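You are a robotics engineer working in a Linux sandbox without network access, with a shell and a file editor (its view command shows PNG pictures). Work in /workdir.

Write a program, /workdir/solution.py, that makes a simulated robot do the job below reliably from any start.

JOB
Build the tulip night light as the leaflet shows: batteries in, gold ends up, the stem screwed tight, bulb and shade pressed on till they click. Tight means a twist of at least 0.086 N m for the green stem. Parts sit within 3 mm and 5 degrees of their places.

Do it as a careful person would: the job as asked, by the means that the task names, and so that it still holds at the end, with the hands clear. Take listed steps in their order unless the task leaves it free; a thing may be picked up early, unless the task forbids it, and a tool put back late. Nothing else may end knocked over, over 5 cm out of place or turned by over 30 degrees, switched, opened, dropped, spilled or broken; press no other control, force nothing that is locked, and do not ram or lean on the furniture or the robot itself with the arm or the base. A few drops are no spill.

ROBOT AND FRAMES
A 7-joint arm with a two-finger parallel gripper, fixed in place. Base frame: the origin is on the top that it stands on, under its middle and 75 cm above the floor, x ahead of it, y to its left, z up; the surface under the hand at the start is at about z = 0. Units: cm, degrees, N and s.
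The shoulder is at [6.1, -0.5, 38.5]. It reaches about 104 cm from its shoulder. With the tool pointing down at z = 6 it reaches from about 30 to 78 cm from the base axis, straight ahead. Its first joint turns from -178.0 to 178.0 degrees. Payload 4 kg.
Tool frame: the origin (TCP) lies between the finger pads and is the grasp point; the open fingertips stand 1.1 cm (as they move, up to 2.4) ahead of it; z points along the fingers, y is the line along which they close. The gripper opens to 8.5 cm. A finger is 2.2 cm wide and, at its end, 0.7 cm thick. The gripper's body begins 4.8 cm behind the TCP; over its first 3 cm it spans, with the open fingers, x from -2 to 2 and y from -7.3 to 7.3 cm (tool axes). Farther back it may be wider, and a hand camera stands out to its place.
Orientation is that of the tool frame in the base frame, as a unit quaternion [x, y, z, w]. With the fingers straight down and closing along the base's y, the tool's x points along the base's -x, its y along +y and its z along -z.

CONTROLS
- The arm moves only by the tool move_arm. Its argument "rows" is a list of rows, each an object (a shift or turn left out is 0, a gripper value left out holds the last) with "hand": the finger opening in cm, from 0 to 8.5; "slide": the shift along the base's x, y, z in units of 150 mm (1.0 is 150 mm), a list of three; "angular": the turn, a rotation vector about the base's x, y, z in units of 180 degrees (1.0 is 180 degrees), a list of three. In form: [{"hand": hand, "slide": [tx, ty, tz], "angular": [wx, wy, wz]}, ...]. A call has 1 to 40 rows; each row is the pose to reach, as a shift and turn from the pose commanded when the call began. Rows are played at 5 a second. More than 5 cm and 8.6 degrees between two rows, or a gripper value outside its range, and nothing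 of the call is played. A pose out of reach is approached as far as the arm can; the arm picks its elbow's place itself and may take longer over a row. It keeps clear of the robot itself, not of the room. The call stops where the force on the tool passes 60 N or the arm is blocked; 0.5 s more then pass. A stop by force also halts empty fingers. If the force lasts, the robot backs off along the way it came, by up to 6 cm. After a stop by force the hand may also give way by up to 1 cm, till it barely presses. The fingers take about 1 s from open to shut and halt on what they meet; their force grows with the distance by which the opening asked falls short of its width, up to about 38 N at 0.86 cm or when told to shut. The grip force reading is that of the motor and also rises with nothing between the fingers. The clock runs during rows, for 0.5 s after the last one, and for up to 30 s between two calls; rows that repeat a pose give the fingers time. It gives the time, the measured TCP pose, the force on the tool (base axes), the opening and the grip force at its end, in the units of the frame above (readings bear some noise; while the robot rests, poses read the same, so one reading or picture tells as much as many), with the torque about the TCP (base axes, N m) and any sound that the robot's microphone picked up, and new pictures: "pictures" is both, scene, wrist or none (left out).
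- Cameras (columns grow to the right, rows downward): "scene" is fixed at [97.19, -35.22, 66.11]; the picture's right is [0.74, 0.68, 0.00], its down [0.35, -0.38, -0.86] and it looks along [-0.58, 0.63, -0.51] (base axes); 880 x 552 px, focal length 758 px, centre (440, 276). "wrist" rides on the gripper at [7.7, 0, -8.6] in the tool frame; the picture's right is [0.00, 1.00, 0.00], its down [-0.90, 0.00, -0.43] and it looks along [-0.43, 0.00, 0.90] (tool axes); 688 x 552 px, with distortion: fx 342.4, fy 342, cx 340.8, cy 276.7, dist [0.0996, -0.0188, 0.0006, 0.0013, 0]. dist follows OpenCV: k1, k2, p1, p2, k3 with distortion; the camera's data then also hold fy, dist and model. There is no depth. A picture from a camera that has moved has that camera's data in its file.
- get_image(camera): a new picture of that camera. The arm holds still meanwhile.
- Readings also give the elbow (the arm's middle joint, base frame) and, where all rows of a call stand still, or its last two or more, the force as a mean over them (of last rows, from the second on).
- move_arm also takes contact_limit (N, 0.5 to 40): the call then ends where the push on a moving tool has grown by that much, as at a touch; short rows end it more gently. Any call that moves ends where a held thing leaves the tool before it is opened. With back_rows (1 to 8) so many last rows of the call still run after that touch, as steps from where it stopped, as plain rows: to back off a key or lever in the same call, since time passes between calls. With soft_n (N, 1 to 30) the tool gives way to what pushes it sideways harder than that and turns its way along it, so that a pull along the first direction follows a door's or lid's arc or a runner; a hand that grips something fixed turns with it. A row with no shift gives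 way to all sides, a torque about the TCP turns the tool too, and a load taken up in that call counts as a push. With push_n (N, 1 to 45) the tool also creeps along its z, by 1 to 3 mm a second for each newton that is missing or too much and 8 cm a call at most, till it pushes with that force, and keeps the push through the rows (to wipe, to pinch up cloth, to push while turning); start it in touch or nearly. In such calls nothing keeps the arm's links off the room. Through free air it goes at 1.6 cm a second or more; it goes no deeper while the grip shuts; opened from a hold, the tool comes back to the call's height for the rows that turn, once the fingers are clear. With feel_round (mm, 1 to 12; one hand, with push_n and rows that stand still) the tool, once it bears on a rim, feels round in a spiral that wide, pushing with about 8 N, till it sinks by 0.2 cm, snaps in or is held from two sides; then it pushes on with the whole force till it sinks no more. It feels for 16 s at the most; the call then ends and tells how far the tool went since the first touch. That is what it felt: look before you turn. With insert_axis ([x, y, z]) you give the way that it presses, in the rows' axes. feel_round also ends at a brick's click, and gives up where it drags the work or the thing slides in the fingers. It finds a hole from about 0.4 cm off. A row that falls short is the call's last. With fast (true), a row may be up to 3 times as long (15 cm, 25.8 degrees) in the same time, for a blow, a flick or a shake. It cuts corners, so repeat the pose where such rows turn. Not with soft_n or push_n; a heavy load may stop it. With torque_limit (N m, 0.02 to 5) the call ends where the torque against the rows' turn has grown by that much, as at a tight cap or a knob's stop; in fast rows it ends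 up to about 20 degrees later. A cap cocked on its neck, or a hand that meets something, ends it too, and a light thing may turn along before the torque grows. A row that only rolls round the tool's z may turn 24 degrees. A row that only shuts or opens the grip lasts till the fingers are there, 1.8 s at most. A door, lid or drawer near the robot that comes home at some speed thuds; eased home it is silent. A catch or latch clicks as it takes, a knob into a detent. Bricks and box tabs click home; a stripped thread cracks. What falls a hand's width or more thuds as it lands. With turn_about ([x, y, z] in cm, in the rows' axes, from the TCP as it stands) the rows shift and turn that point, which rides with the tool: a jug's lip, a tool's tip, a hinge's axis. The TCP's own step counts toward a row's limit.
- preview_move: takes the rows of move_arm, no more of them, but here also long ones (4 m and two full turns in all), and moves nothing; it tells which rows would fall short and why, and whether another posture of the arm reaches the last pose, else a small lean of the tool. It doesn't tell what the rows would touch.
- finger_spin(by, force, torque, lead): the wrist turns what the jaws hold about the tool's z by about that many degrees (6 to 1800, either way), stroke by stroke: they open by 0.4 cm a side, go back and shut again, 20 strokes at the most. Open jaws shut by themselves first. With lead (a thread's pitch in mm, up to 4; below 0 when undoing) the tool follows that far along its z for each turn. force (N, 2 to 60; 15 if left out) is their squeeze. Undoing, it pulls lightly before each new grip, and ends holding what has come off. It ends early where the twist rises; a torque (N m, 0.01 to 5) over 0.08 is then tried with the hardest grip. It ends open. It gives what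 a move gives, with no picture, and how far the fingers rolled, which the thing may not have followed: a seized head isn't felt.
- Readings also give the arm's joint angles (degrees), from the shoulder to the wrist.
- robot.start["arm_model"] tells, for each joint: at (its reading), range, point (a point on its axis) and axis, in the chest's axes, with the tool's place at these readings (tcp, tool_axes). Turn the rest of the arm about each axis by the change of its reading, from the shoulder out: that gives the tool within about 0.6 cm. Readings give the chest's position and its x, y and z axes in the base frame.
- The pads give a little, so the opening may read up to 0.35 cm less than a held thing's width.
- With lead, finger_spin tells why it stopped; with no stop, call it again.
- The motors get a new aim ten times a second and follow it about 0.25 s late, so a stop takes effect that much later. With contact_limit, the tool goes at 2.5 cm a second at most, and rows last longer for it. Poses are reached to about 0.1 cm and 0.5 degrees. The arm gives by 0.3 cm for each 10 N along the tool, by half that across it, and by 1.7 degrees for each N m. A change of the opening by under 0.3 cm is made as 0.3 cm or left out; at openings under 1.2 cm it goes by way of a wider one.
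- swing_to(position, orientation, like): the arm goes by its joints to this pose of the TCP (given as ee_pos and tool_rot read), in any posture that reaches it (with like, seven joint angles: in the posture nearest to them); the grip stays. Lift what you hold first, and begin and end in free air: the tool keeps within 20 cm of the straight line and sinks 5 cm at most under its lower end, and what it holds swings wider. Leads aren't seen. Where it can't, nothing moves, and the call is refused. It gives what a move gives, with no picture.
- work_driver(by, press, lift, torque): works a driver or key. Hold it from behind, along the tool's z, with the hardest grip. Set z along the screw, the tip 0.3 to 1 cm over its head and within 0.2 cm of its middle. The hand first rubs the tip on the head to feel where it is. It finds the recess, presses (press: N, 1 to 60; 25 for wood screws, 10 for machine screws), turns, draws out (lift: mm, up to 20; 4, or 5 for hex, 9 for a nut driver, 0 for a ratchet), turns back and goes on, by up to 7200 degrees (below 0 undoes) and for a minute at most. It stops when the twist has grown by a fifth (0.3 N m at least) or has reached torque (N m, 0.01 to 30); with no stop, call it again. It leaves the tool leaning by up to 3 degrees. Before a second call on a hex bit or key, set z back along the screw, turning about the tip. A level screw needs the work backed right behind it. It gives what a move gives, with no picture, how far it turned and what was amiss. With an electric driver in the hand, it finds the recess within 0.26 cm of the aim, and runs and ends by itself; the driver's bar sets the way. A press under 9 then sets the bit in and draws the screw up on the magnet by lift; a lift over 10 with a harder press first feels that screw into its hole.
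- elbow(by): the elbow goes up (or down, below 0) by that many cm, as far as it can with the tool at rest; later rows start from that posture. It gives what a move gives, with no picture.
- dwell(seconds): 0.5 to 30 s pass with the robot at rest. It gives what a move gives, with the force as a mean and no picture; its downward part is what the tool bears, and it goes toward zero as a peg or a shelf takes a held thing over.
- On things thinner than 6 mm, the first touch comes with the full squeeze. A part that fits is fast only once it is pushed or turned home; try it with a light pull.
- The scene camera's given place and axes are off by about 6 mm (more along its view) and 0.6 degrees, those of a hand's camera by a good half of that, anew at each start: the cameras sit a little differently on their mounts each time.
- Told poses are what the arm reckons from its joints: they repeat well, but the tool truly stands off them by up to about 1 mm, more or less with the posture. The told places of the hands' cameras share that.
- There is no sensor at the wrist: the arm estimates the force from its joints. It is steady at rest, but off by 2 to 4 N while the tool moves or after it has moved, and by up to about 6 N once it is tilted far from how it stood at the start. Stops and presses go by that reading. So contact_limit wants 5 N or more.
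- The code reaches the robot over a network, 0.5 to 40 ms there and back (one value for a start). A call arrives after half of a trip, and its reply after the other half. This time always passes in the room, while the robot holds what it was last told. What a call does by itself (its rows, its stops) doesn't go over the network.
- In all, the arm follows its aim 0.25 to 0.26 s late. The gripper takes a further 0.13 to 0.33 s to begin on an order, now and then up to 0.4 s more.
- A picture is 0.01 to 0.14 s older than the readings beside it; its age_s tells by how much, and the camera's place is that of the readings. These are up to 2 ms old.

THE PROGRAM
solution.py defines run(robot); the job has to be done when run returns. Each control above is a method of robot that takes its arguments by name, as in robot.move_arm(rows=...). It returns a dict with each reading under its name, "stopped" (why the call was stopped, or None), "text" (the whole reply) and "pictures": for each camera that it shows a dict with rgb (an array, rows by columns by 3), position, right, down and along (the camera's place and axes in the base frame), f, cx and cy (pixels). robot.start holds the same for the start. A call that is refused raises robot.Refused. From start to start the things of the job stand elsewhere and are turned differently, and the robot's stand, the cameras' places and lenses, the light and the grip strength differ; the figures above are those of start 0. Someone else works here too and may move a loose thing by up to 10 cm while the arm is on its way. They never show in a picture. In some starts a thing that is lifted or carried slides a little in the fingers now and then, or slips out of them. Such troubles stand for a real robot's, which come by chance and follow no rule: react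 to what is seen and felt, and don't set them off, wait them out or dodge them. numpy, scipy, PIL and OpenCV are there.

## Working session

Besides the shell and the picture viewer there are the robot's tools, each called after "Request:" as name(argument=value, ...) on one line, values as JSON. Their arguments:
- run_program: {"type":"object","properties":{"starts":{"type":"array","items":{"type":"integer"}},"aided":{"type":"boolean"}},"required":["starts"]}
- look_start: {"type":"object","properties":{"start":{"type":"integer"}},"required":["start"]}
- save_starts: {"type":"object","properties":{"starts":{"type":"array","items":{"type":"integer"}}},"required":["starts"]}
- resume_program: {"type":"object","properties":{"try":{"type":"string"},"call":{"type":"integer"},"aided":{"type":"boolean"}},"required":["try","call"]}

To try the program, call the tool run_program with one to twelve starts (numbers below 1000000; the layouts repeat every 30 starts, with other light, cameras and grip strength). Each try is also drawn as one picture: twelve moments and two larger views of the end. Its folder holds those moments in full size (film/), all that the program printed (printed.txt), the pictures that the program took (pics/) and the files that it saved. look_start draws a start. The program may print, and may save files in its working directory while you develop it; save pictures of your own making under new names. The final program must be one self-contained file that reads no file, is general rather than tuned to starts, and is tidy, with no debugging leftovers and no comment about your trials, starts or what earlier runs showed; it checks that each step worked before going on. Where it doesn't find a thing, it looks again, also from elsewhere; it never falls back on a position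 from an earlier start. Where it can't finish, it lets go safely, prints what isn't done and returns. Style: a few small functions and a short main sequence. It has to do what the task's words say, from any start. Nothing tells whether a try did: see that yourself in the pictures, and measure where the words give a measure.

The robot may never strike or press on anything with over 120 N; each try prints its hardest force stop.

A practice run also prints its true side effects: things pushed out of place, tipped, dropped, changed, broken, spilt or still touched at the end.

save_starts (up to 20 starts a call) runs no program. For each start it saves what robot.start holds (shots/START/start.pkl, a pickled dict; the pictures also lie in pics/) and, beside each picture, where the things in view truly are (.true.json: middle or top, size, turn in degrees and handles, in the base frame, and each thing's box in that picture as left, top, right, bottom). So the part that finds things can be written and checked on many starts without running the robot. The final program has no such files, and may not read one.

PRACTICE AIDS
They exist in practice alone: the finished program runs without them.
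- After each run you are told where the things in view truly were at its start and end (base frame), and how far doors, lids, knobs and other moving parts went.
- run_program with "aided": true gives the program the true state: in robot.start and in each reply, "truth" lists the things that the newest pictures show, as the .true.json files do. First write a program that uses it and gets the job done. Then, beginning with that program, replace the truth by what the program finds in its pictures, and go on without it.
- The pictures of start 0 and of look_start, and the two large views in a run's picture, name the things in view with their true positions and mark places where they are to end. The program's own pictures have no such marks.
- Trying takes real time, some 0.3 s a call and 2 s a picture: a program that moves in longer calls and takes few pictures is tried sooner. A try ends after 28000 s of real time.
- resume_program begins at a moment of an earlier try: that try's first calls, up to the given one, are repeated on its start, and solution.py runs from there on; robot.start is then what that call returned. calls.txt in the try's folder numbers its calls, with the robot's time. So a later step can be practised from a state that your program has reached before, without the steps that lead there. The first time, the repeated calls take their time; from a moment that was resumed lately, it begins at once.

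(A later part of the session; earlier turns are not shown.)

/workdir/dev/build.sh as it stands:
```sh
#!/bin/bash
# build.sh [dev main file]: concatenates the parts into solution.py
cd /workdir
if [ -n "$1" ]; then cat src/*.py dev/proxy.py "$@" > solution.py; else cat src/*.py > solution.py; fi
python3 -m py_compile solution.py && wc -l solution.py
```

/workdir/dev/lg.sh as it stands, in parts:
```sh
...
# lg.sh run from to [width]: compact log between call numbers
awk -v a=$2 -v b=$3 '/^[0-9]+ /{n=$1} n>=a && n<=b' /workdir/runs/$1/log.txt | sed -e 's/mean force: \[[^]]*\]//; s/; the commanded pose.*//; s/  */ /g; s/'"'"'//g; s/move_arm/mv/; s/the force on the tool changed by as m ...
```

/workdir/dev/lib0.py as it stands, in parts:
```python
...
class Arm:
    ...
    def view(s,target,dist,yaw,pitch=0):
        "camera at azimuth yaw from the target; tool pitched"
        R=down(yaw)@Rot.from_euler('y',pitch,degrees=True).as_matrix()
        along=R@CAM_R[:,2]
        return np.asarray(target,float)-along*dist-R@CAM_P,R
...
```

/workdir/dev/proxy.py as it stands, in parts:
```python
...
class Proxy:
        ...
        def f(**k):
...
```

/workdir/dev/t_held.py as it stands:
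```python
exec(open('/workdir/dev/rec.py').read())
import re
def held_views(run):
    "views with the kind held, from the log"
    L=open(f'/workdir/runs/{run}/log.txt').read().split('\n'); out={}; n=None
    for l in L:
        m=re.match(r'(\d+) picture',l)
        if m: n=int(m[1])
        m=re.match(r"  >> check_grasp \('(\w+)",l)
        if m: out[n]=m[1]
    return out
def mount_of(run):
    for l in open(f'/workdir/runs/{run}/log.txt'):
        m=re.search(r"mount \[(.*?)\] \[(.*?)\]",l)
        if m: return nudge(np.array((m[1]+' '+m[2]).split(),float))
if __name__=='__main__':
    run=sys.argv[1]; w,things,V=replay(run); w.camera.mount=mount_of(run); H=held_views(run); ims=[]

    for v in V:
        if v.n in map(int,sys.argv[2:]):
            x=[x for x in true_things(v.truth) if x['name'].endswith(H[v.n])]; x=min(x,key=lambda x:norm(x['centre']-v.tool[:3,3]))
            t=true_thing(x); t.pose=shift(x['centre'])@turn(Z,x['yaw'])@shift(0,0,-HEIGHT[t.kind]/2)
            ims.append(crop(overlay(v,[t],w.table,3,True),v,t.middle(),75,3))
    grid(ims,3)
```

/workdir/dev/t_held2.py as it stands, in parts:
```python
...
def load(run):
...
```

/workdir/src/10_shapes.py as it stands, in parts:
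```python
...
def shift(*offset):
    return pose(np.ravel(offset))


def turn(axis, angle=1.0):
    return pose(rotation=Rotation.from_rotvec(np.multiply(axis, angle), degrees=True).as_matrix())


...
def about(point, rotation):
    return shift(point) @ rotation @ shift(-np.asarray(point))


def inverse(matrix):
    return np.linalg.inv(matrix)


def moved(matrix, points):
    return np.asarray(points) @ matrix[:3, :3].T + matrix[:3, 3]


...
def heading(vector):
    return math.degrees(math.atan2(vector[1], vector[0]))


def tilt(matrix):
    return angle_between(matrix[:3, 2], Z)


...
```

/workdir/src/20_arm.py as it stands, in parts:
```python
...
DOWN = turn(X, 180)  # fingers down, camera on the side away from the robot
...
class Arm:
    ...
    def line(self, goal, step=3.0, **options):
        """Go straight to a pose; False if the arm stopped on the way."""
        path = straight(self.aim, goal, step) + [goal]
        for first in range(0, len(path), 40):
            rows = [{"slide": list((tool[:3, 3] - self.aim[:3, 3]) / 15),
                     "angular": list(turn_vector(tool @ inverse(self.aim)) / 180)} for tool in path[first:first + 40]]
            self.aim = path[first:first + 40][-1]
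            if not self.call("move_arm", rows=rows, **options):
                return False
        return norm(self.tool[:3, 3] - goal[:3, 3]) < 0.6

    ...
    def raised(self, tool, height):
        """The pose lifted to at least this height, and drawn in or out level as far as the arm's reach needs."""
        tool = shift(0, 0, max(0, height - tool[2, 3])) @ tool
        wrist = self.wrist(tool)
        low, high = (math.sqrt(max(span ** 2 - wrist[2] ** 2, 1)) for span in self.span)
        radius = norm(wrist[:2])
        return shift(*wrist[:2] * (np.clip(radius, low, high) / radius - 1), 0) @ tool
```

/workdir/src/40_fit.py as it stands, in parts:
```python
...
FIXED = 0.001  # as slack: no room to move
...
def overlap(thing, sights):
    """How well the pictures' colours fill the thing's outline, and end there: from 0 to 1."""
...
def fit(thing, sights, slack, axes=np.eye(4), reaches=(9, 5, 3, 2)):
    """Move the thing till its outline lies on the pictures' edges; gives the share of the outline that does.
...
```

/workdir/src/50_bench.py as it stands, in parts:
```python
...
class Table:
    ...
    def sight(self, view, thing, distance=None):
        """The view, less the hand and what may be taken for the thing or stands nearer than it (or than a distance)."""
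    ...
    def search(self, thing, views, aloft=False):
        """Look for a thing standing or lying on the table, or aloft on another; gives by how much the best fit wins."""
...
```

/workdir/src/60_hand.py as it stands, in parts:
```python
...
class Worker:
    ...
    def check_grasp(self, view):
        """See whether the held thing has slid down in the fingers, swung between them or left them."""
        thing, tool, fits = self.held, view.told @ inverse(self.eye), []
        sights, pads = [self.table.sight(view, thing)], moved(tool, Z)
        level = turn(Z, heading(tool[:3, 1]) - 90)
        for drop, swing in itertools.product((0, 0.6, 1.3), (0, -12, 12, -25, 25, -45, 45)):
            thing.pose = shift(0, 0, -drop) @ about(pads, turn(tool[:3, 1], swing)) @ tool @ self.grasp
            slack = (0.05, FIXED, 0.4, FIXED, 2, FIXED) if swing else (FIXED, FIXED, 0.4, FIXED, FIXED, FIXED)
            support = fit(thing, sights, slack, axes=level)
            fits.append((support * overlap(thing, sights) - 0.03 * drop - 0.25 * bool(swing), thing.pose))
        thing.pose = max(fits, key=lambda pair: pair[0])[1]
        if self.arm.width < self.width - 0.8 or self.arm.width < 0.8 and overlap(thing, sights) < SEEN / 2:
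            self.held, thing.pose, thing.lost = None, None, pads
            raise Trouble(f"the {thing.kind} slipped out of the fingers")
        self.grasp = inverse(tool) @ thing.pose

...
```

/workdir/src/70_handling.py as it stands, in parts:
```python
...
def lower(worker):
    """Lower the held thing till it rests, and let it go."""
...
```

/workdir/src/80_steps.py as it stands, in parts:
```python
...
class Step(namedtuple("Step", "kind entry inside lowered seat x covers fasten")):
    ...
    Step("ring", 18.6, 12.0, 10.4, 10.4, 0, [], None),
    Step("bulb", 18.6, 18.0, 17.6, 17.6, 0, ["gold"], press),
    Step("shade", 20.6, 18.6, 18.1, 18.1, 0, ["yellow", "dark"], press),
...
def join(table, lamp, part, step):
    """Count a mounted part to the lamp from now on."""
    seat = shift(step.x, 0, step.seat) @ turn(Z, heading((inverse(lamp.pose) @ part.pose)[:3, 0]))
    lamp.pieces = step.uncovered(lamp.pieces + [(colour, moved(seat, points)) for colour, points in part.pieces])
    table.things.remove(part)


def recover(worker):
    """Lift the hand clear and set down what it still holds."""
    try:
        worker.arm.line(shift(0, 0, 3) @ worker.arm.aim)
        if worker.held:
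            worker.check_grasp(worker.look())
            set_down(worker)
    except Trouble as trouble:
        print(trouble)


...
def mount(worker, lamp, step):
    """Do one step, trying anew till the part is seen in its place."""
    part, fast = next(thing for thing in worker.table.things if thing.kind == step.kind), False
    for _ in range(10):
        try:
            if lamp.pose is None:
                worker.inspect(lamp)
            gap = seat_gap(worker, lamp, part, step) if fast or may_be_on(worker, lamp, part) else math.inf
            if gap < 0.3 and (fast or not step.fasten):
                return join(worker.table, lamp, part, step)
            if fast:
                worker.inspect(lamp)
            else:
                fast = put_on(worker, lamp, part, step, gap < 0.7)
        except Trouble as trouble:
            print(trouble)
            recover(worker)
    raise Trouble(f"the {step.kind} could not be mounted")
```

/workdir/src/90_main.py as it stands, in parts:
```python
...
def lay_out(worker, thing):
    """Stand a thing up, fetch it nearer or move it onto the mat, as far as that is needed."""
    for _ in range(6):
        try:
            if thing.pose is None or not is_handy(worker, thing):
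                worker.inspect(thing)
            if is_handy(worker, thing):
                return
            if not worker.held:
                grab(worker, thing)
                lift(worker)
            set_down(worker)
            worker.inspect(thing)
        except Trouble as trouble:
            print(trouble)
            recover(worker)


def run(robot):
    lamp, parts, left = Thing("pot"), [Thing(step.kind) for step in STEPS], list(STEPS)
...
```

View /tmp/a.png

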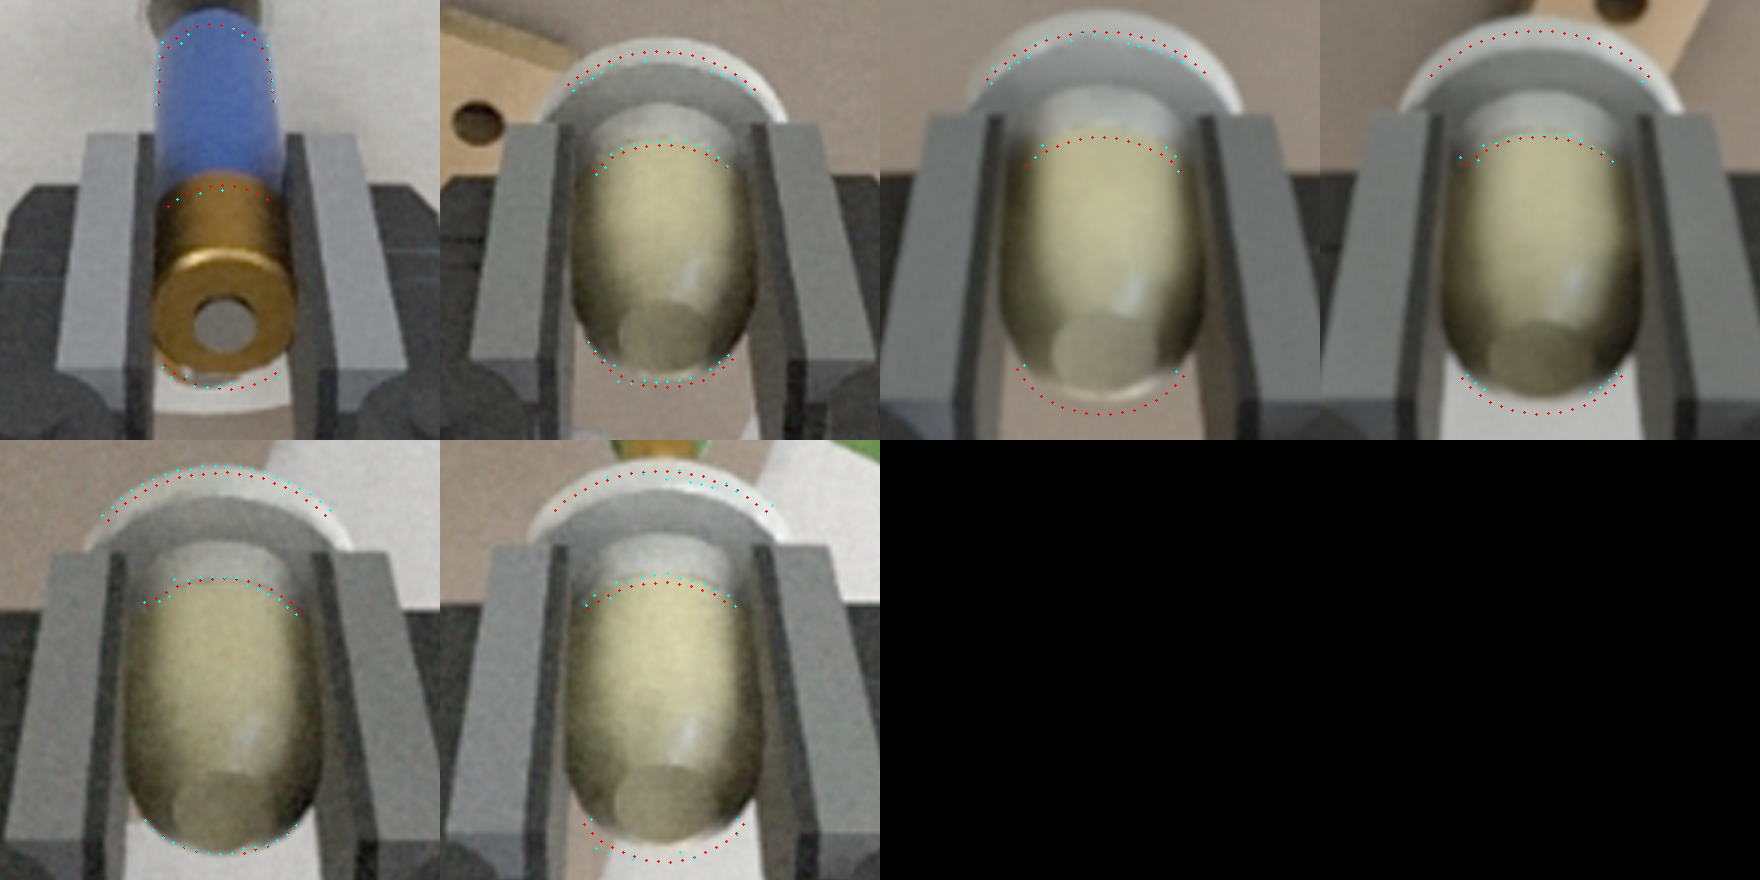

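```bash
cd /workdir; cat > dev/t_held3.py <<'EOF'
exec(open('/workdir/dev/t_held2.py').read().split("if __name__")[0])
def variant(w,thing,view,grasp,xs,pen,zs,drops=(0,0.6,1.3)):
    tool=view.told@inverse(w.eye); fits=[]; thing.pose=tool@grasp
    sights,pads=[w.table.sight(view,thing)],moved(tool,Z); level=turn(Z,heading(tool[:3,1])-90)
    for drop,swing in itertools.product(drops,(0,-12,12,-25,25)):
        thing.pose=shift(0,0,-drop)@about(pads,turn(tool[:3,1],swing))@tool@grasp
        slack=(0.05,FIXED,zs,FIXED,2,FIXED) if swing else (xs,FIXED,zs,FIXED,FIXED,FIXED)
        sup=fit(thing,sights,slack,axes=level)
        fits.append((sup*overlap(thing,sights)-0.03*drop-pen*bool(swing),thing.pose,swing))
    b=max(fits,key=lambda p:p[0]); a=max(f[0] for f in fits if not f[2]); c=max(f[0] for f in fits if f[2])+pen
    return inverse(tool)@b[1],b[2],c-a
res={}
for run in sys.argv[1:]:
    w,C=load(run); w.table.things=[]
    for n,t,v,g,first in C:
        if t.kind=='pot' or tilt(v.tool@DOWN)>2: continue
        for name,(xs,pen,zs) in dict(a=(FIXED,.25,.4),b=(.05,.25,.4),c=(.15,.25,.4)).items():
            for slid in (0,0.5):
                g0=g.copy(); g0[:2,3]=0; g0[2,3]-=slid
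                r,sw,adv=variant(w,t,v,g0,xs,pen,zs)
                res.setdefault((t.kind,name,slid),[]).append([r[0,3],r[0,3]-g[0,3],g[0,3],r[2,3]-g[2,3],bool(sw),adv])
np.set_printoptions(precision=2)
for k,a in sorted(res.items()):
    a=np.array(a,float); print(k,len(a),'x rms %.2f xerr %.2f (prior %.2f) z mean %.2f rms %.2f min %.2f max %.2f swings %d adv max %.2f'%(*np.sqrt((a[:,:3]**2).mean(0)),a[:,3].mean(),np.sqrt((a[:,3]**2).mean()),a[:,3].min(),a[:,3].max(),a[:,4].sum(),a[:,5].max()))
EOF
time python3 dev/t_held3.py 015_start{0,2,13,19,21,24,8,17}
```

```text
Traceback (most recent call last):
  File "/workdir/dev/t_held3.py", line 1, in <module>
    exec(open('/workdir/dev/t_held2.py').read().split("if __name__")[0])
    ~~~~^^^^^^^^^^^^^^^^^^^^^^^^^^^^^^^^^^^^^^^^^^^^^^^^^^^^^^^^^^^^^^^^
  File "<string>", line 1
    exec(open('/workdir/dev/t_held.py').read().split("
                                                     ^
SyntaxError: unterminated string literal (detected at line 1)

real	0m0.074s
user	0m0.051s
sys	0m0.015s
```

```bash
cd /workdir; sed -i "s/^if __name__=='__main__':/if sys.argv[0].endswith('t_held.py'):/" dev/t_held.py; sed -i "1s/.*/exec(open('\/workdir\/dev\/t_held.py').read())/" dev/t_held2.py;  sed -i "1s/.*/exec(open('\/workdir\/dev\/t_held2.py').read())/" dev/t_held3.py; time python3 dev/t_held3.py 015_start{0,2,13,19,21,24,8,17}
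```

```text
('battery', 'a', 0) 48 x rms 0.00 xerr 0.14 (prior 0.14) z mean 0.05 rms 0.12 min -0.19 max 0.25 swings 0 adv max 0.02
('battery', 'a', 0.5) 48 x rms 0.00 xerr 0.14 (prior 0.14) z mean 0.05 rms 0.12 min -0.20 max 0.25 swings 0 adv max 0.03
('battery', 'b', 0) 48 x rms 0.06 xerr 0.09 (prior 0.14) z mean 0.01 rms 0.05 min -0.09 max 0.12 swings 0 adv max 0.01
('battery', 'b', 0.5) 48 x rms 0.07 xerr 0.09 (prior 0.14) z mean 0.01 rms 0.05 min -0.10 max 0.12 swings 0 adv max 0.03
('battery', 'c', 0) 48 x rms 0.10 xerr 0.07 (prior 0.14) z mean -0.00 rms 0.05 min -0.09 max 0.14 swings 0 adv max -0.03
('battery', 'c', 0.5) 48 x rms 0.10 xerr 0.07 (prior 0.14) z mean -0.01 rms 0.05 min -0.09 max 0.13 swings 0 adv max 0.03
('bulb', 'a', 0) 24 x rms 0.05 xerr 0.15 (prior 0.17) z mean 0.10 rms 0.19 min -0.26 max 0.42 swings 1 adv max 0.33
('bulb', 'a', 0.5) 24 x rms 0.06 xerr 0.16 (prior 0.17) z mean 0.09 rms 0.19 min -0.26 max 0.42 swings 2 adv max 0.35
('bulb', 'b', 0) 24 x rms 0.11 xerr 0.13 (prior 0.17) z mean -0.02 rms 0.12 min -0.26 max 0.14 swings 0 adv max 0.21
('bulb', 'b', 0.5) 24 x rms 0.11 xerr 0.13 (prior 0.17) z mean -0.03 rms 0.13 min -0.27 max 0.14 swings 0 adv max 0.17
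('bulb', 'c', 0) 24 x rms 0.19 xerr 0.13 (prior 0.17) z mean -0.11 rms 0.16 min -0.26 max 0.09 swings 0 adv max 0.11
('bulb', 'c', 0.5) 24 x rms 0.19 xerr 0.14 (prior 0.17) z mean -0.13 rms 0.17 min -0.27 max 0.09 swings 0 adv max 0.11
('cover', 'a', 0) 24 x rms 0.00 xerr 0.14 (prior 0.14) z mean -0.01 rms 0.09 min -0.25 max 0.08 swings 0 adv max 0.08
('cover', 'a', 0.5) 24 x rms 0.00 xerr 0.14 (prior 0.14) z mean -0.01 rms 0.09 min -0.25 max 0.08 swings 0 adv max 0.23
('cover', 'b', 0) 24 x rms 0.07 xerr 0.09 (prior 0.14) z mean -0.05 rms 0.07 min -0.17 max 0.01 swings 0 adv max -0.10
('cover', 'b', 0.5) 24 x rms 0.08 xerr 0.09 (prior 0.14) z mean -0.05 rms 0.07 min -0.17 max 0.01 swings 0 adv max -0.04
('cover', 'c', 0) 24 x rms 0.08 xerr 0.09 (prior 0.14) z mean -0.06 rms 0.07 min -0.18 max 0.01 swings 0 adv max -0.10
('cover', 'c', 0.5) 24 x rms 0.08 xerr 0.09 (prior 0.14) z mean -0.06 rms 0.08 min -0.18 max 0.01 swings 0 adv max -0.04
('ring', 'a', 0) 24 x rms 0.00 xerr 0.10 (prior 0.10) z mean 0.02 rms 0.11 min -0.21 max 0.31 swings 0 adv max -0.04
('ring', 'a', 0.5) 24 x rms 0.00 xerr 0.10 (prior 0.10) z mean 0.01 rms 0.11 min -0.21 max 0.31 swings 0 adv max -0.02
('ring', 'b', 0) 24 x rms 0.08 xerr 0.09 (prior 0.10) z mean 0.09 rms 0.11 min -0.06 max 0.22 swings 0 adv max -0.15
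('ring', 'b', 0.5) 24 x rms 0.08 xerr 0.09 (prior 0.10) z mean 0.09 rms 0.11 min -0.06 max 0.22 swings 0 adv max -0.14
('ring', 'c', 0) 24 x rms 0.11 xerr 0.11 (prior 0.10) z mean 0.12 rms 0.16 min -0.07 max 0.36 swings 0 adv max -0.20
('ring', 'c', 0.5) 24 x rms 0.10 xerr 0.10 (prior 0.10) z mean 0.11 rms 0.14 min -0.07 max 0.28 swings 0 adv max -0.17
('shade', 'a', 0) 18 x rms 0.00 xerr 0.11 (prior 0.11) z mean 0.04 rms 0.10 min -0.15 max 0.15 swings 0 adv max 0.13
('shade', 'a', 0.5) 18 x rms 0.00 xerr 0.11 (prior 0.11) z mean 0.02 rms 0.09 min -0.15 max 0.14 swings 0 adv max 0.12
('shade', 'b', 0) 18 x rms 0.03 xerr 0.09 (prior 0.11) z mean 0.02 rms 0.09 min -0.13 max 0.15 swings 0 adv max 0.09
('shade', 'b', 0.5) 18 x rms 0.04 xerr 0.08 (prior 0.11) z mean 0.00 rms 0.08 min -0.13 max 0.13 swings 0 adv max 0.08
('shade', 'c', 0) 18 x rms 0.05 xerr 0.08 (prior 0.11) z mean -0.01 rms 0.07 min -0.12 max 0.15 swings 0 adv max 0.12
('shade', 'c', 0.5) 18 x rms 0.05 xerr 0.08 (prior 0.11) z mean -0.01 rms 0.07 min -0.12 max 0.13 swings 0 adv max 0.11
('stem', 'a', 0) 24 x rms 0.00 xerr 0.14 (prior 0.14) z mean 0.02 rms 0.13 min -0.27 max 0.30 swings 0 adv max -0.09
('stem', 'a', 0.5) 24 x rms 0.00 xerr 0.14 (prior 0.14) z mean -0.01 rms 0.11 min -0.28 max 0.15 swings 0 adv max -0.08
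('stem', 'b', 0) 24 x rms 0.11 xerr 0.08 (prior 0.14) z mean -0.05 rms 0.08 min -0.17 max 0.05 swings 0 adv max -0.21
('stem', 'b', 0.5) 24 x rms 0.11 xerr 0.07 (prior 0.14) z mean -0.06 rms 0.09 min -0.18 max 0.05 swings 0 adv max -0.17
('stem', 'c', 0) 24 x rms 0.14 xerr 0.07 (prior 0.14) z mean -0.07 rms 0.09 min -0.16 max 0.04 swings 0 adv max -0.20
('stem', 'c', 0.5) 24 x rms 0.14 xerr 0.07 (prior 0.14) z mean -0.08 rms 0.10 min -0.17 max 0.04 swings 0 adv max -0.16
real	4m59.370s
user	4m58.164s
sys	0m0.961s
```

```bash
cd /workdir; for r in 0 2 21 19; do n=$(grep -n "choose_grip ('bulb', 'mounts'" runs/015_start$r/log.txt | tail -1 | cut -d: -f1); echo "== $r"; tail -n +$n runs/015_start$r/log.txt | grep -B4 -A5 ">> insert" | grep -v "picture" | sed -e 's/mean force: \[[^]]*\]//; s/; the commanded pose.*//; s/  */ /g; s/q \[[^]]*\]//; s/move_arm/mv/; s/the force on the tool changed by as much as was asked/CONTACT/' | cut -c1-170 ; tail -n +$n runs/015_start$r/log.txt | grep check_grasp | grep -o "'[a-z]* \[\|grasp \[[^]]*\]" | tr '\n' ' '; echo; done
```

```text
== 0
 >> update (True, 'pot [48.72 27.19 5.45] tilt 0.0 ERR [ 0.12 0.09 -0.05] true tilt 0 dyaw 0', 'ov 0.87') [0.1s]
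164 mv {'rows': 3} t411 [48.7 27.21 23.26] F [0.5, -1.7, 0.0] w1.75  
165 mv {'rows': 3, 'contact_limit': 6} t412 [48.72 27.19 22.72] F [-0.1, -1.0, 0.4] w1.75  
166 mv {'rows': 7, 'contact_limit': 6} t414 [48.72 27.12 21.47] F [-0.2, -2.1, 0.2] w1.75  
 >> insert [0.9s]
167 mv {'rows': 8, 'push_n': 12} t416 [48.76 27.13 21.44] F [-3.4, -4.1, 11.3] w1.75  
168 mv {'rows': 8, 'push_n': 17} t418 [48.84 27.19 21.45] F [-5.0, -4.8, 18.0] w1.75  
169 mv {'rows': 8, 'push_n': 21} t420 [48.81 27.17 21.36] F [-4.9, -4.7, 20.8] w1.75  | heard: snap
170 mv {'rows': 6, 'push_n': 2} t422 [48.75 27.13 21.34] F [-0.5, -1.6, 2.4] w1.75  
171 mv {'rows': 2} t424 [48.76 27.13 21.23] F [0.4, -0.8, 0.0] w3.34  
--
 >> update (True, 'pot [48.77 27.2 5.45] tilt 0.0 ERR [ 0.17 0.1 -0.05] true tilt 0 dyaw -0', 'ov 0.83') [0.2s]
212 mv {'rows': 3} t485 [48.66 27.16 25.12] F [1.9, -0.9, 1.3] w4.48  
213 mv {'rows': 4, 'contact_limit': 6} t486 [48.81 27.15 24.57] F [2.2, 0.2, 0.3] w4.48  
214 mv {'rows': 13, 'contact_limit': 6} t490 [48.77 27.17 21.95] F [1.6, 0.2, 4.6] w4.48  
 >> insert [1.0s]
215 mv {'rows': 8, 'push_n': 12} t492 [48.79 27.2 21.94] F [-0.3, -1.2, 12.3] w4.48  
216 mv {'rows': 8, 'push_n': 17} t494 [48.81 27.22 21.92] F [-2.1, -2.2, 17.5] w4.48  
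217 mv {'rows': 8, 'push_n': 21} t496 [48.8 27.19 21.84] F [-2.7, -2.8, 20.4] w4.48  | heard: snap
218 mv {'rows': 6, 'push_n': 2} t498 [48.77 27.17 21.84] F [2.5, 0.6, 0.7] w4.48  
219 mv {'rows': 2} t499 [48.77 27.16 21.84] F [2.5, 0.6, 0.4] w6.08  
'bulb [ 'grasp [ 'bulb [ 'grasp [ 'bulb [ 'grasp [ 'shade [ 'grasp [ 'shade [ 'grasp [ 'shade [ 'grasp [ 'shade [ 'grasp [ 'shade [ 'grasp [ 
== 2
 >> update (True, 'pot [63.06 30.45 5.45] tilt 0.0 ERR [ 0.06 -0.05 0.05] true tilt 0 dyaw -0', 'ov 0.94') [0.2s]
177 mv {'rows': 3} t423 [62.99 30.39 23.26] F [0.3, 0.0, 0.7] w1.77  
178 mv {'rows': 4, 'contact_limit': 6} t424 [62.98 30.45 22.75] F [0.5, -0.9, 0.9] w1.77  
179 mv {'rows': 7, 'contact_limit': 6} t426 [62.98 30.48 21.44] F [-0.6, -0.4, 0.0] w1.77  
 >> insert [1.0s]
180 mv {'rows': 8, 'push_n': 12} t428 [63.06 30.51 21.44] F [-3.5, -1.9, 12.2] w1.77  
181 mv {'rows': 8, 'push_n': 17} t431 [63.17 30.58 21.42] F [-4.9, -3.2, 17.6] w1.77  
182 mv {'rows': 8, 'push_n': 21} t433 [63.19 30.58 21.35] F [-6.8, -3.5, 21.2] w1.77  | heard: snap
183 mv {'rows': 6, 'push_n': 2} t434 [63.01 30.48 21.3 ] F [-2.1, -0.4, 1.5] w1.77  
184 mv {'rows': 2} t436 [63.02 30.48 21.28] F [0.2, -0.1, 0.9] w3.36  
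--
 >> update (True, 'pot [63.16 30.44 5.45] tilt 0.0 ERR [ 0.06 0.04 -0.05] true tilt 0 dyaw -1', 'ov 0.92') [0.2s]
205 mv {'rows': 3} t467 [63.15 30.44 25.13] F [-0.3, 0.2, 0.6] w4.67  
206 mv {'rows': 3, 'contact_limit': 6} t468 [63.11 30.41 24.73] F [-0.2, 0.1, -1.3] w4.67  
207 mv {'rows': 13, 'contact_limit': 6} t471 [63.1 30.46 21.94] F [-2.2, -1.1, 1.0] w4.67  
 >> insert [1.3s]
208 mv {'rows': 8, 'push_n': 12} t473 [63.15 30.48 21.92] F [-4.4, -2.9, 12.2] w4.67  
209 mv {'rows': 8, 'push_n': 17} t475 [63.18 30.52 21.83] F [-6.2, -1.8, 16.4] w4.67  | heard: snap
210 mv {'rows': 6, 'push_n': 2} t477 [63.11 30.48 21.84] F [-2.2, -0.2, 1.8] w4.67  
211 mv {'rows': 2} t478 [63.14 30.49 21.73] F [0.0, 0.2, -0.4] w6.29  
212 mv {'rows': 4} t480 [63.12 30.46 27.73] F [0.2, -0.5, 0.7] w6.29  
'bulb [ 'grasp [ 'bulb [ 'grasp [ 'bulb [ 'grasp [ 'shade [ 'grasp [ 'shade [ 'grasp [ 'shade [ 'grasp [ 
== 21
 >> update (True, 'pot [31.12 38.21 5.45] tilt 0.0 ERR [ 0.12 0.11 -0.05] true tilt 0 dyaw 1', 'ov 0.90') [0.1s]
163 mv {'rows': 3} t424 [31.16 38.23 23.05] F [3.1, 0.6, 1.1] w1.76  
164 mv {'rows': 4, 'contact_limit': 6} t426 [31.08 38.27 22.45] F [3.9, 0.9, 2.0] w1.76  
165 mv {'rows': 7, 'contact_limit': 6} t428 [31.13 38.22 21.45] F [3.6, 0.8, 3.2] w1.76  stopped in row 7: CONTACT
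 >> insert [0.9s]
166 mv {'rows': 8, 'push_n': 12} t430 [31.13 38.25 21.43] F [1.8, -1.4, 12.6] w1.76  
167 mv {'rows': 8, 'push_n': 17} t432 [31.14 38.27 21.42] F [1.3, -2.3, 16.3] w1.76  
168 mv {'rows': 8, 'push_n': 21} t434 [31.12 38.29 21.26] F [1.1, -3.7, 20.1] w1.76  | heard: snap
169 mv {'rows': 6, 'push_n': 2} t436 [31.11 38.27 21.26] F [3.0, 0.1, 4.0] w1.76  
170 mv {'rows': 2} t437 [31.12 38.27 21.15] F [2.9, 0.8, 1.0] w3.36  
--
 >> update (True, 'pot [31.16 38.25 5.45] tilt 0.0 ERR [ 0.06 0.05 -0.05] true tilt 0 dyaw 1', 'ov 0.82') [0.2s]
192 mv {'rows': 3} t471 [31.16 38.27 24.98] F [3.3, -0.3, 0.2] w4.60  
193 mv {'rows': 3, 'contact_limit': 6} t472 [31.18 38.29 24.52] F [1.6, 0.1, 1.2] w4.60  
194 mv {'rows': 13, 'contact_limit': 6} t475 [31.15 38.26 21.92] F [2.1, -2.5, 4.5] w4.60  
 >> insert [1.1s]
195 mv {'rows': 8, 'push_n': 12} t477 [31.14 38.26 21.9 ] F [1.4, -3.1, 11.9] w4.60  
196 mv {'rows': 8, 'push_n': 17} t479 [31.18 38.3 21.87] F [0.4, -4.5, 17.8] w4.60  
197 mv {'rows': 8, 'push_n': 21} t481 [31.21 38.36 21.49] F [-1.3, -4.3, 20.3] w4.48  | heard: snap
198 mv {'rows': 6, 'push_n': 2} t483 [31.19 38.34 21.49] F [3.9, 1.2, 1.6] w4.48  
199 mv {'rows': 2} t484 [31.17 38.28 21.28] F [1.7, 0.4, 0.2] w6.08  
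'bulb [ 'grasp [ 'bulb [ 'grasp [ 'bulb [ 'grasp [ 'shade [ 'grasp [ 'shade [ 'grasp [ 'shade [ 'grasp [ 
== 19
 >> update (True, 'pot [ 61.85 -34.58 5.45] tilt 0.0 ERR [-0.05 -0.08 0.05] true tilt 0 dyaw -1', 'ov 0.94') [0.1s]
202 mv {'rows': 3} t489 [ 61.84 -34.57 23.11] F [0.1, 0.7, 1.0] w1.75  
203 mv {'rows': 3, 'contact_limit': 6} t490 [ 61.82 -34.58 22.77] F [0.9, 1.7, 1.2] w1.75  
204 mv {'rows': 7, 'contact_limit': 6} t492 [ 61.85 -34.49 21.5 ] F [0.7, 1.5, 1.6] w1.75  
 >> insert [0.9s]
205 mv {'rows': 8, 'push_n': 12} t494 [ 61.88 -34.49 21.48] F [0.9, 2.8, 11.6] w1.75  
206 mv {'rows': 8, 'push_n': 17} t496 [ 61.93 -34.53 21.49] F [-1.4, 4.3, 16.8] w1.75  
207 mv {'rows': 8, 'push_n': 21} t498 [ 61.97 -34.57 21.28] F [-3.4, 5.4, 19.7] w1.75  | heard: snap
208 mv {'rows': 6, 'push_n': 2} t500 [ 61.9 -34.54 21.29] F [2.4, 3.5, 3.0] w1.75  
209 mv {'rows': 2} t502 [ 61.82 -34.57 21.17] F [0.9, 0.8, 0.0] w3.36  
--
 >> update (True, 'pot [ 61.89 -34.59 5.45] tilt 0.0 ERR [-0.01 -0.09 0.05] true tilt 0 dyaw -1', 'ov 0.95') [0.2s]
251 mv {'rows': 3} t564 [ 61.87 -34.55 25.2 ] F [0.7, 0.0, 0.4] w4.61  
252 mv {'rows': 4, 'contact_limit': 6} t566 [ 61.86 -34.57 24.69] F [0.1, 0.6, 0.8] w4.61  
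253 mv {'rows': 13, 'contact_limit': 6} t569 [ 61.85 -34.53 21.98] F [0.7, 3.1, 1.3] w4.61  
 >> insert [1.0s]
254 mv {'rows': 8, 'push_n': 12} t571 [ 61.9 -34.56 21.96] F [-1.6, 4.4, 11.7] w4.56  
255 mv {'rows': 8, 'push_n': 17} t573 [ 62.02 -34.65 21.85] F [-3.0, 4.6, 16.3] w4.51  
256 mv {'rows': 8, 'push_n': 21} t575 [ 62.03 -34.73 21.74] F [-3.8, 4.7, 20.7] w4.49  | heard: snap
257 mv {'rows': 6, 'push_n': 2} t577 [ 61.93 -34.63 21.72] F [1.1, 0.4, 2.0] w4.49  
258 mv {'rows': 2} t578 [ 61.85 -34.61 21.58] F [-0.7, 0.8, 1.2] w6.07  
'bulb [ 'grasp [ 'bulb [ 'grasp [ 'bulb [ 'grasp [ 'shade [ 'grasp [ 'shade [ 'grasp [ 'shade [ 'grasp [ 'shade [ 'grasp [ 'shade [ 'grasp [ 
```

```bash
cd /workdir; grep -h seat_gap runs/015*/log.txt | grep -v "'battery" | python3 -c "
import sys,re
o=[]
for l in sys.stdin:
    m=re.search(r\"\('(\S+)', '(\w+) .*ERR (\[.*?\]) .*ERR (\[.*?\]).*'ov (\S+)', 'off (\[.*?\]) tilt (\S+)'\",l)
    if m and m[2] in('stem','cover') or m and float(m[1])>.15: o.append(re.sub(' +',' ',' '.join([m[2],m[1],'err',m[3],'pot',m[4],'ov',m[5],'off',m[6],m[7]])))
print('\n'.join(sorted(o)))"; grep -h finger_spin runs/015_start{0,19}/log.txt | sed -e 's/q \[[^]]*\]//; s/  */ /g; s/{[^}]*}//' | cut -c1-230
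```

```text
bulb 0.26 err [ 0.09 -0.09 0.22] pot [-0. -0.1 -0.05] ov 0.90 off [ 0.01 -0.13 0.22] 1.7
bulb 0.29 err [ 0.12 -0.05 0.22] pot [-0.01 -0.07 -0.05] ov 0.83 off [-0.15 -0.09 0.22] 2.0
cover 0.04 err [-0.07 -0.08 -0.01] pot [-0.04 -0.12 0.05] ov 0.98 off [-0.04 0. -0.01] 0.9
cover 0.09 err [ 0.01 -0.02 -0.08] pot [ 0. -0. -0.05] ov 0.97 off [-0.01 0. -0.08] 0.8
cover 0.10 err [-0.05 0.05 -0.09] pot [ 0.01 -0.04 -0.05] ov 0.98 off [ 0.02 -0.04 -0.09] 0.6
cover 0.12 err [-0.03 0.11 -0.1 ] pot [0.01 0.07 0.05] ov 0.98 off [ 0.07 0.04 -0.1 ] 0.8
cover 0.12 err [-0.08 -0.06 -0.1 ] pot [-0.11 -0.05 -0.05] ov 0.98 off [ 0. 0.07 -0.1 ] 0.6
cover 0.14 err [-0.07 -0.03 -0.11] pot [-0.1 -0.05 -0.05] ov 0.98 off [ 0.08 -0.01 -0.11] 0.8
cover 0.15 err [-0.16 0.04 -0.14] pot [-0.11 0.03 -0.05] ov 0.98 off [ 0.06 -0.04 -0.14] 1.1
cover 0.16 err [-0.09 0.02 -0.12] pot [-0.02 -0.05 0.05] ov 0.98 off [-0.06 0.1 -0.12] 0.7
cover 0.17 err [ 0.03 0.07 -0.17] pot [ 0.1 0.07 -0.05] ov 0.98 off [ 0.01 0.03 -0.17] 1.3
cover 0.19 err [ 0.02 0.01 -0.17] pot [ 0.05 0.1 -0.05] ov 0.95 off [-0.05 -0.06 -0.17] 1.6
ring 0.27 err [-0.19 0. -0.26] pot [-0.04 -0.03 -0.05] ov 0.99 off [ 0.07 0.01 -0.26] 1.0
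ring 0.29 err [-0.12 0.06 -0.27] pot [0.03 0.07 0.05] ov 0.99 off [-0.02 0.11 -0.27] 0.7
shade 0.17 err [0.07 0.08 0.1 ] pot [ 0.04 0.08 -0.05] ov 0.97 off [0.05 0.05 0.15] 1.2
shade 0.19 err [0.11 0.19 0.14] pot [ 0.07 0.15 -0.05] ov 0.96 off [0.04 0.04 0.19] 0.4
shade 0.26 err [ 0.07 -0.13 0.17] pot [ 0.02 -0.02 -0.05] ov 0.96 off [-0.1 -0.1 0.22] 0.6
stem 0.06 err [-0.04 0.03 -0.04] pot [-0.05 0.02 -0.05] ov 0.89 off [-0.04 -0.01 -0.04] 0.5
stem 0.11 err [-0.1 -0.03 0.09] pot [-0.05 -0.06 0.05] ov 0.97 off [0.02 0.06 0.09] 0.2
stem 0.15 err [-0.01 -0.13 0.14] pot [-0.07 -0.05 -0.05] ov 0.92 off [-0.04 -0.06 0.14] 0.4
stem 0.20 err [ 0.23 -0.02 0.19] pot [ 0.16 0.08 -0.05] ov 0.93 off [ 0.04 -0.05 0.19] 0.7
stem 0.21 err [-0.02 -0.17 0.18] pot [ 0.01 -0.04 -0.05] ov 0.95 off [-0.09 0. 0.19] 0.5
stem 0.22 err [-0.03 -0.27 0.2 ] pot [-0.08 -0.13 -0.05] ov 0.92 off [-0.08 0.06 0.2 ] 0.6
stem 0.24 err [ 0.14 -0.09 0.21] pot [0.05 0.03 0.05] ov 0.92 off [-0.1 -0.07 0.21] 0.3
stem 0.25 err [0.28 0.08 0.23] pot [ 0.15 0.09 -0.05] ov 0.88 off [0.09 0.03 0.23] 0.5
110 finger_spin  t220 [48.64 27.08 16.98] F [1.0, 0.7, -0.2] w1.82 mean force: [1.33, 1.04, 0.01] | fingers rolled: 360.0 | strokes: 4
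112 finger_spin  t252 [48.69 27.06 17.09] F [1.4, -0.9, 0.9] w1.82 mean force: [1.39, -0.62, 0.91] | fingers rolled: 360.0 | strokes: 4
114 finger_spin  t286 [48.69 27.06 16.95] F [0.4, 0.2, 0.2] w1.82 mean force: [0.21, 0.14, 0.97] | fingers rolled: 360.0 | strokes: 4
116 finger_spin  t319 [48.68 27.05 17.06] F [-0.4, -0.5, -1.8] w1.82 mean force: [-0.22, -0.71, -1.42] | fingers rolled: 360.0 | strokes: 4
118 finger_spin  t332 [48.66 27.09 17.1 ] F [-0.2, -1.1, -0.2] w1.82 mean force: [-0.15, -1.2, -0.21] | fingers rolled: 2.0 | strokes: 2 | stopped: the twist at the wrist rose to the torque asked for
120 finger_spin  t345 [48.66 27.08 17.17] F [-1.1, -0.4, 0.9] w1.82 mean force: [-0.83, -0.28, 1.07] | fingers rolled: 2.0 | strokes: 2 | stopped: the twist at the wrist rose to the torque asked for
126 finger_spin  t253 [ 61.86 -34.43 16.98] F [-1.4, 1.2, 1.0] w1.85 mean force: [-1.22, 1.16, 1.09] | fingers rolled: 360.0 | strokes: 4
128 finger_spin  t286 [ 61.91 -34.42 17.02] F [-0.8, 1.2, -0.5] w1.85 mean force: [-0.83, 1.35, -0.42] | fingers rolled: 360.0 | strokes: 4
130 finger_spin  t319 [ 61.91 -34.44 17.01] F [0.1, 1.6, 0.4] w1.85 mean force: [0.22, 1.65, 0.55] | fingers rolled: 360.0 | strokes: 4
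132 finger_spin  t352 [ 61.84 -34.47 16.97] F [-0.4, 0.9, 2.3] w1.85 mean force: [-0.05, 1.51, 2.55] | fingers rolled: 360.0 | strokes: 4
134 finger_spin  t365 [ 61.82 -34.53 17.21] F [-1.8, 2.1, 1.0] w1.85 mean force: [-1.87, 2.11, 0.85] | fingers rolled: 2.0 | strokes: 2 | stopped: the twist at the wrist rose to the torque asked for
136 finger_spin  t377 [ 61.81 -34.61 17.13] F [0.5, 2.6, -0.1] w1.85 mean force: [0.39, 2.57, 0.07] | fingers rolled: 2.0 | strokes: 2 | stopped: the twist at the wrist rose to the torque asked for
```

```bash
cd /workdir; python3 - <<'EOF'
def sub(p,a,b):
    s=open(p).read(); assert s.count(a)==1,(p,a,s.count(a)); open(p,'w').write(s.replace(a,b))
sub('src/60_hand.py',"""            slack = (0.05, FIXED, 0.4, FIXED, 2, FIXED) if swing else (FIXED, FIXED, 0.4, FIXED, FIXED, FIXED)
            support = fit(thing, sights, slack, axes=level)
            fits.append((support * overlap(thing, sights) - 0.03 * drop - 0.25 * bool(swing), thing.pose))
""","""            support = fit(thing, sights, (0.04, FIXED, 0.4, FIXED, 2 if swing else FIXED, FIXED), axes=level)
            fits.append((support * overlap(thing, sights) - 0.03 * drop - 0.3 * bool(swing), thing.pose))
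""")
sub('src/80_steps.py','Step("bulb", 18.6, 18.0,','Step("bulb", 18.6, 18.1,')
sub('src/80_steps.py',"""        worker.arm.line(shift(0, 0, 3) @ worker.arm.aim)
        if worker.held:""","""        worker.arm.line(worker.arm.raised(shift(0, 0, 3) @ worker.arm.aim, 0))
        if worker.held:""")
sub('src/80_steps.py',"""            if gap < 0.3 and (fast or not step.fasten):""","""            if gap < 0.45 if fast else gap < 0.35 and not step.fasten:""")
sub('src/90_main.py',"""        recover(worker)
        print(f"Stopped""","""        recover(worker)
        if worker.held:
            lower(worker)
        print(f"Stopped""")
EOF
(timeout 570 python3 dev/t_plan.py 0 10 13 15 16 17 18 > /tmp/p1.txt 2>&1 &) ; timeout 570 python3 dev/t_plan.py 26 29 7 8 14 > /tmp/p2.txt 2>&1; sleep 25; cat /tmp/p1.txt /tmp/p2.txt; dev/build.sh dev/m2.py
```

```text
0 shade 0>0 w4.9 lean 30>30 fall -0.0 [1.6 1.6]
10 shade 0>0 w4.9 lean 20>20 fall -0.0 [1.4 1.5]
13 battery 90>0 w1.4 lean 30>60 fall -0.0 [0.6 2.4] | shade 0>0 w4.9 lean 20>20 fall -0.0 [1.3 1.3] | NOT MOUNTABLE | battery 0>0 w1.4 lean 20>20 fall -0.0 [1.4 1.4]
15 pot 0>0 w1.0 lean 0>0 fall -0.0 [1.4 1.1] | stem 0>0 w1.2 lean 20>20 fall 0.0 [2.1 2.1] | shade 0>0 w4.9 lean 10>10 fall 0.0 [1.2 2.0]
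16 ring 0>0 w2.4 lean 30>30 fall -0.0 [1.5 0.5] | shade 90>0 w4.9 lean 30>60 fall -0.0 [0.5 0.8] | battery furn 0.6 0.0 strain 0.0 | battery furn 0.5 0.0 strain 0.0 | cover furn 0.8 0.0 strain 0.0 | stem furn 0.6 0.0 strain 0.2 | ring furn 0.8 0.0 strain 0.0 | bulb furn 0.7 0.0 strain 0.0 | shade furn 0.8 0.0 strain 0.0
17 bulb 0>0 w1.8 lean 10>10 fall 0.0 [1.1 2.5] | shade 180>109 w4.9 lean 20>51 fall 0.0 [1.7 1.9] | shade 109>12 w4.9 lean 39>58 fall -0.0 [0.7 1.4] | stem furn 0.2 0.0 strain 0.3 | ring furn 0.3 0.0 strain 0.0
18 pot 0>0 w1.0 lean 0>0 fall -0.0 [1.3 0.9] | ring 0>0 w2.4 lean 10>10 fall -0.0 [0.5 0.7] | bulb 0>0 w1.8 lean 20>20 fall -0.0 [1.4 1.3] | shade 0>0 w4.9 lean 10>10 fall -0.0 [0.7 0.8]
26 stem 86>86 w1.2 lean 56>56 fall -0.0 [6.6 4.0] | stem 86>0 w1.2 lean 36>50 fall -0.0 [2.2 3.0] | bulb 0>0 w1.8 lean 10>10 fall 0.0 [2.6 3.8] | shade 0>0 w4.9 lean 10>10 fall -0.0 [1.4 2.5] | ring furn 0.3 0.0 strain 0.1
29 battery 0>0 w1.4 lean 20>20 fall -0.0 [1.8 1.6] | stem 96>96 w1.2 lean 26>26 fall -0.0 [3.6 1.6] | stem 96>0 w1.2 lean 36>60 fall 0.0 [1.1 2.1]
7 shade 0>0 w4.9 lean 10>10 fall -0.0 [1.1 0.8] | battery furn 0.7 0.0 strain 0.0 | battery furn 0.8 0.0 strain 0.0 | cover furn 0.9 0.0 strain 0.0 | stem furn 1.0 0.0 strain 0.3 | ring furn 1.1 0.0 strain 0.1 | bulb furn 0.8 0.0 strain 0.1 | shade furn 0.8 0.0 strain 0.1
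8 stem 0>0 w1.2 lean 10>10 fall 0.0 [2.2 2.0] | shade 109>12 w4.9 lean 51>48 fall 0.0 [0.6 1.3]
14 battery 0>0 w1.4 lean 20>20 fall -0.0 [1.9 1.5] | shade 90>90 w4.9 lean 42>42 fall -0.0 [1.8 1.0] | shade 90>0 w4.9 lean 30>60 fall -0.0 [0.6 0.9]
1447 solution.py
```

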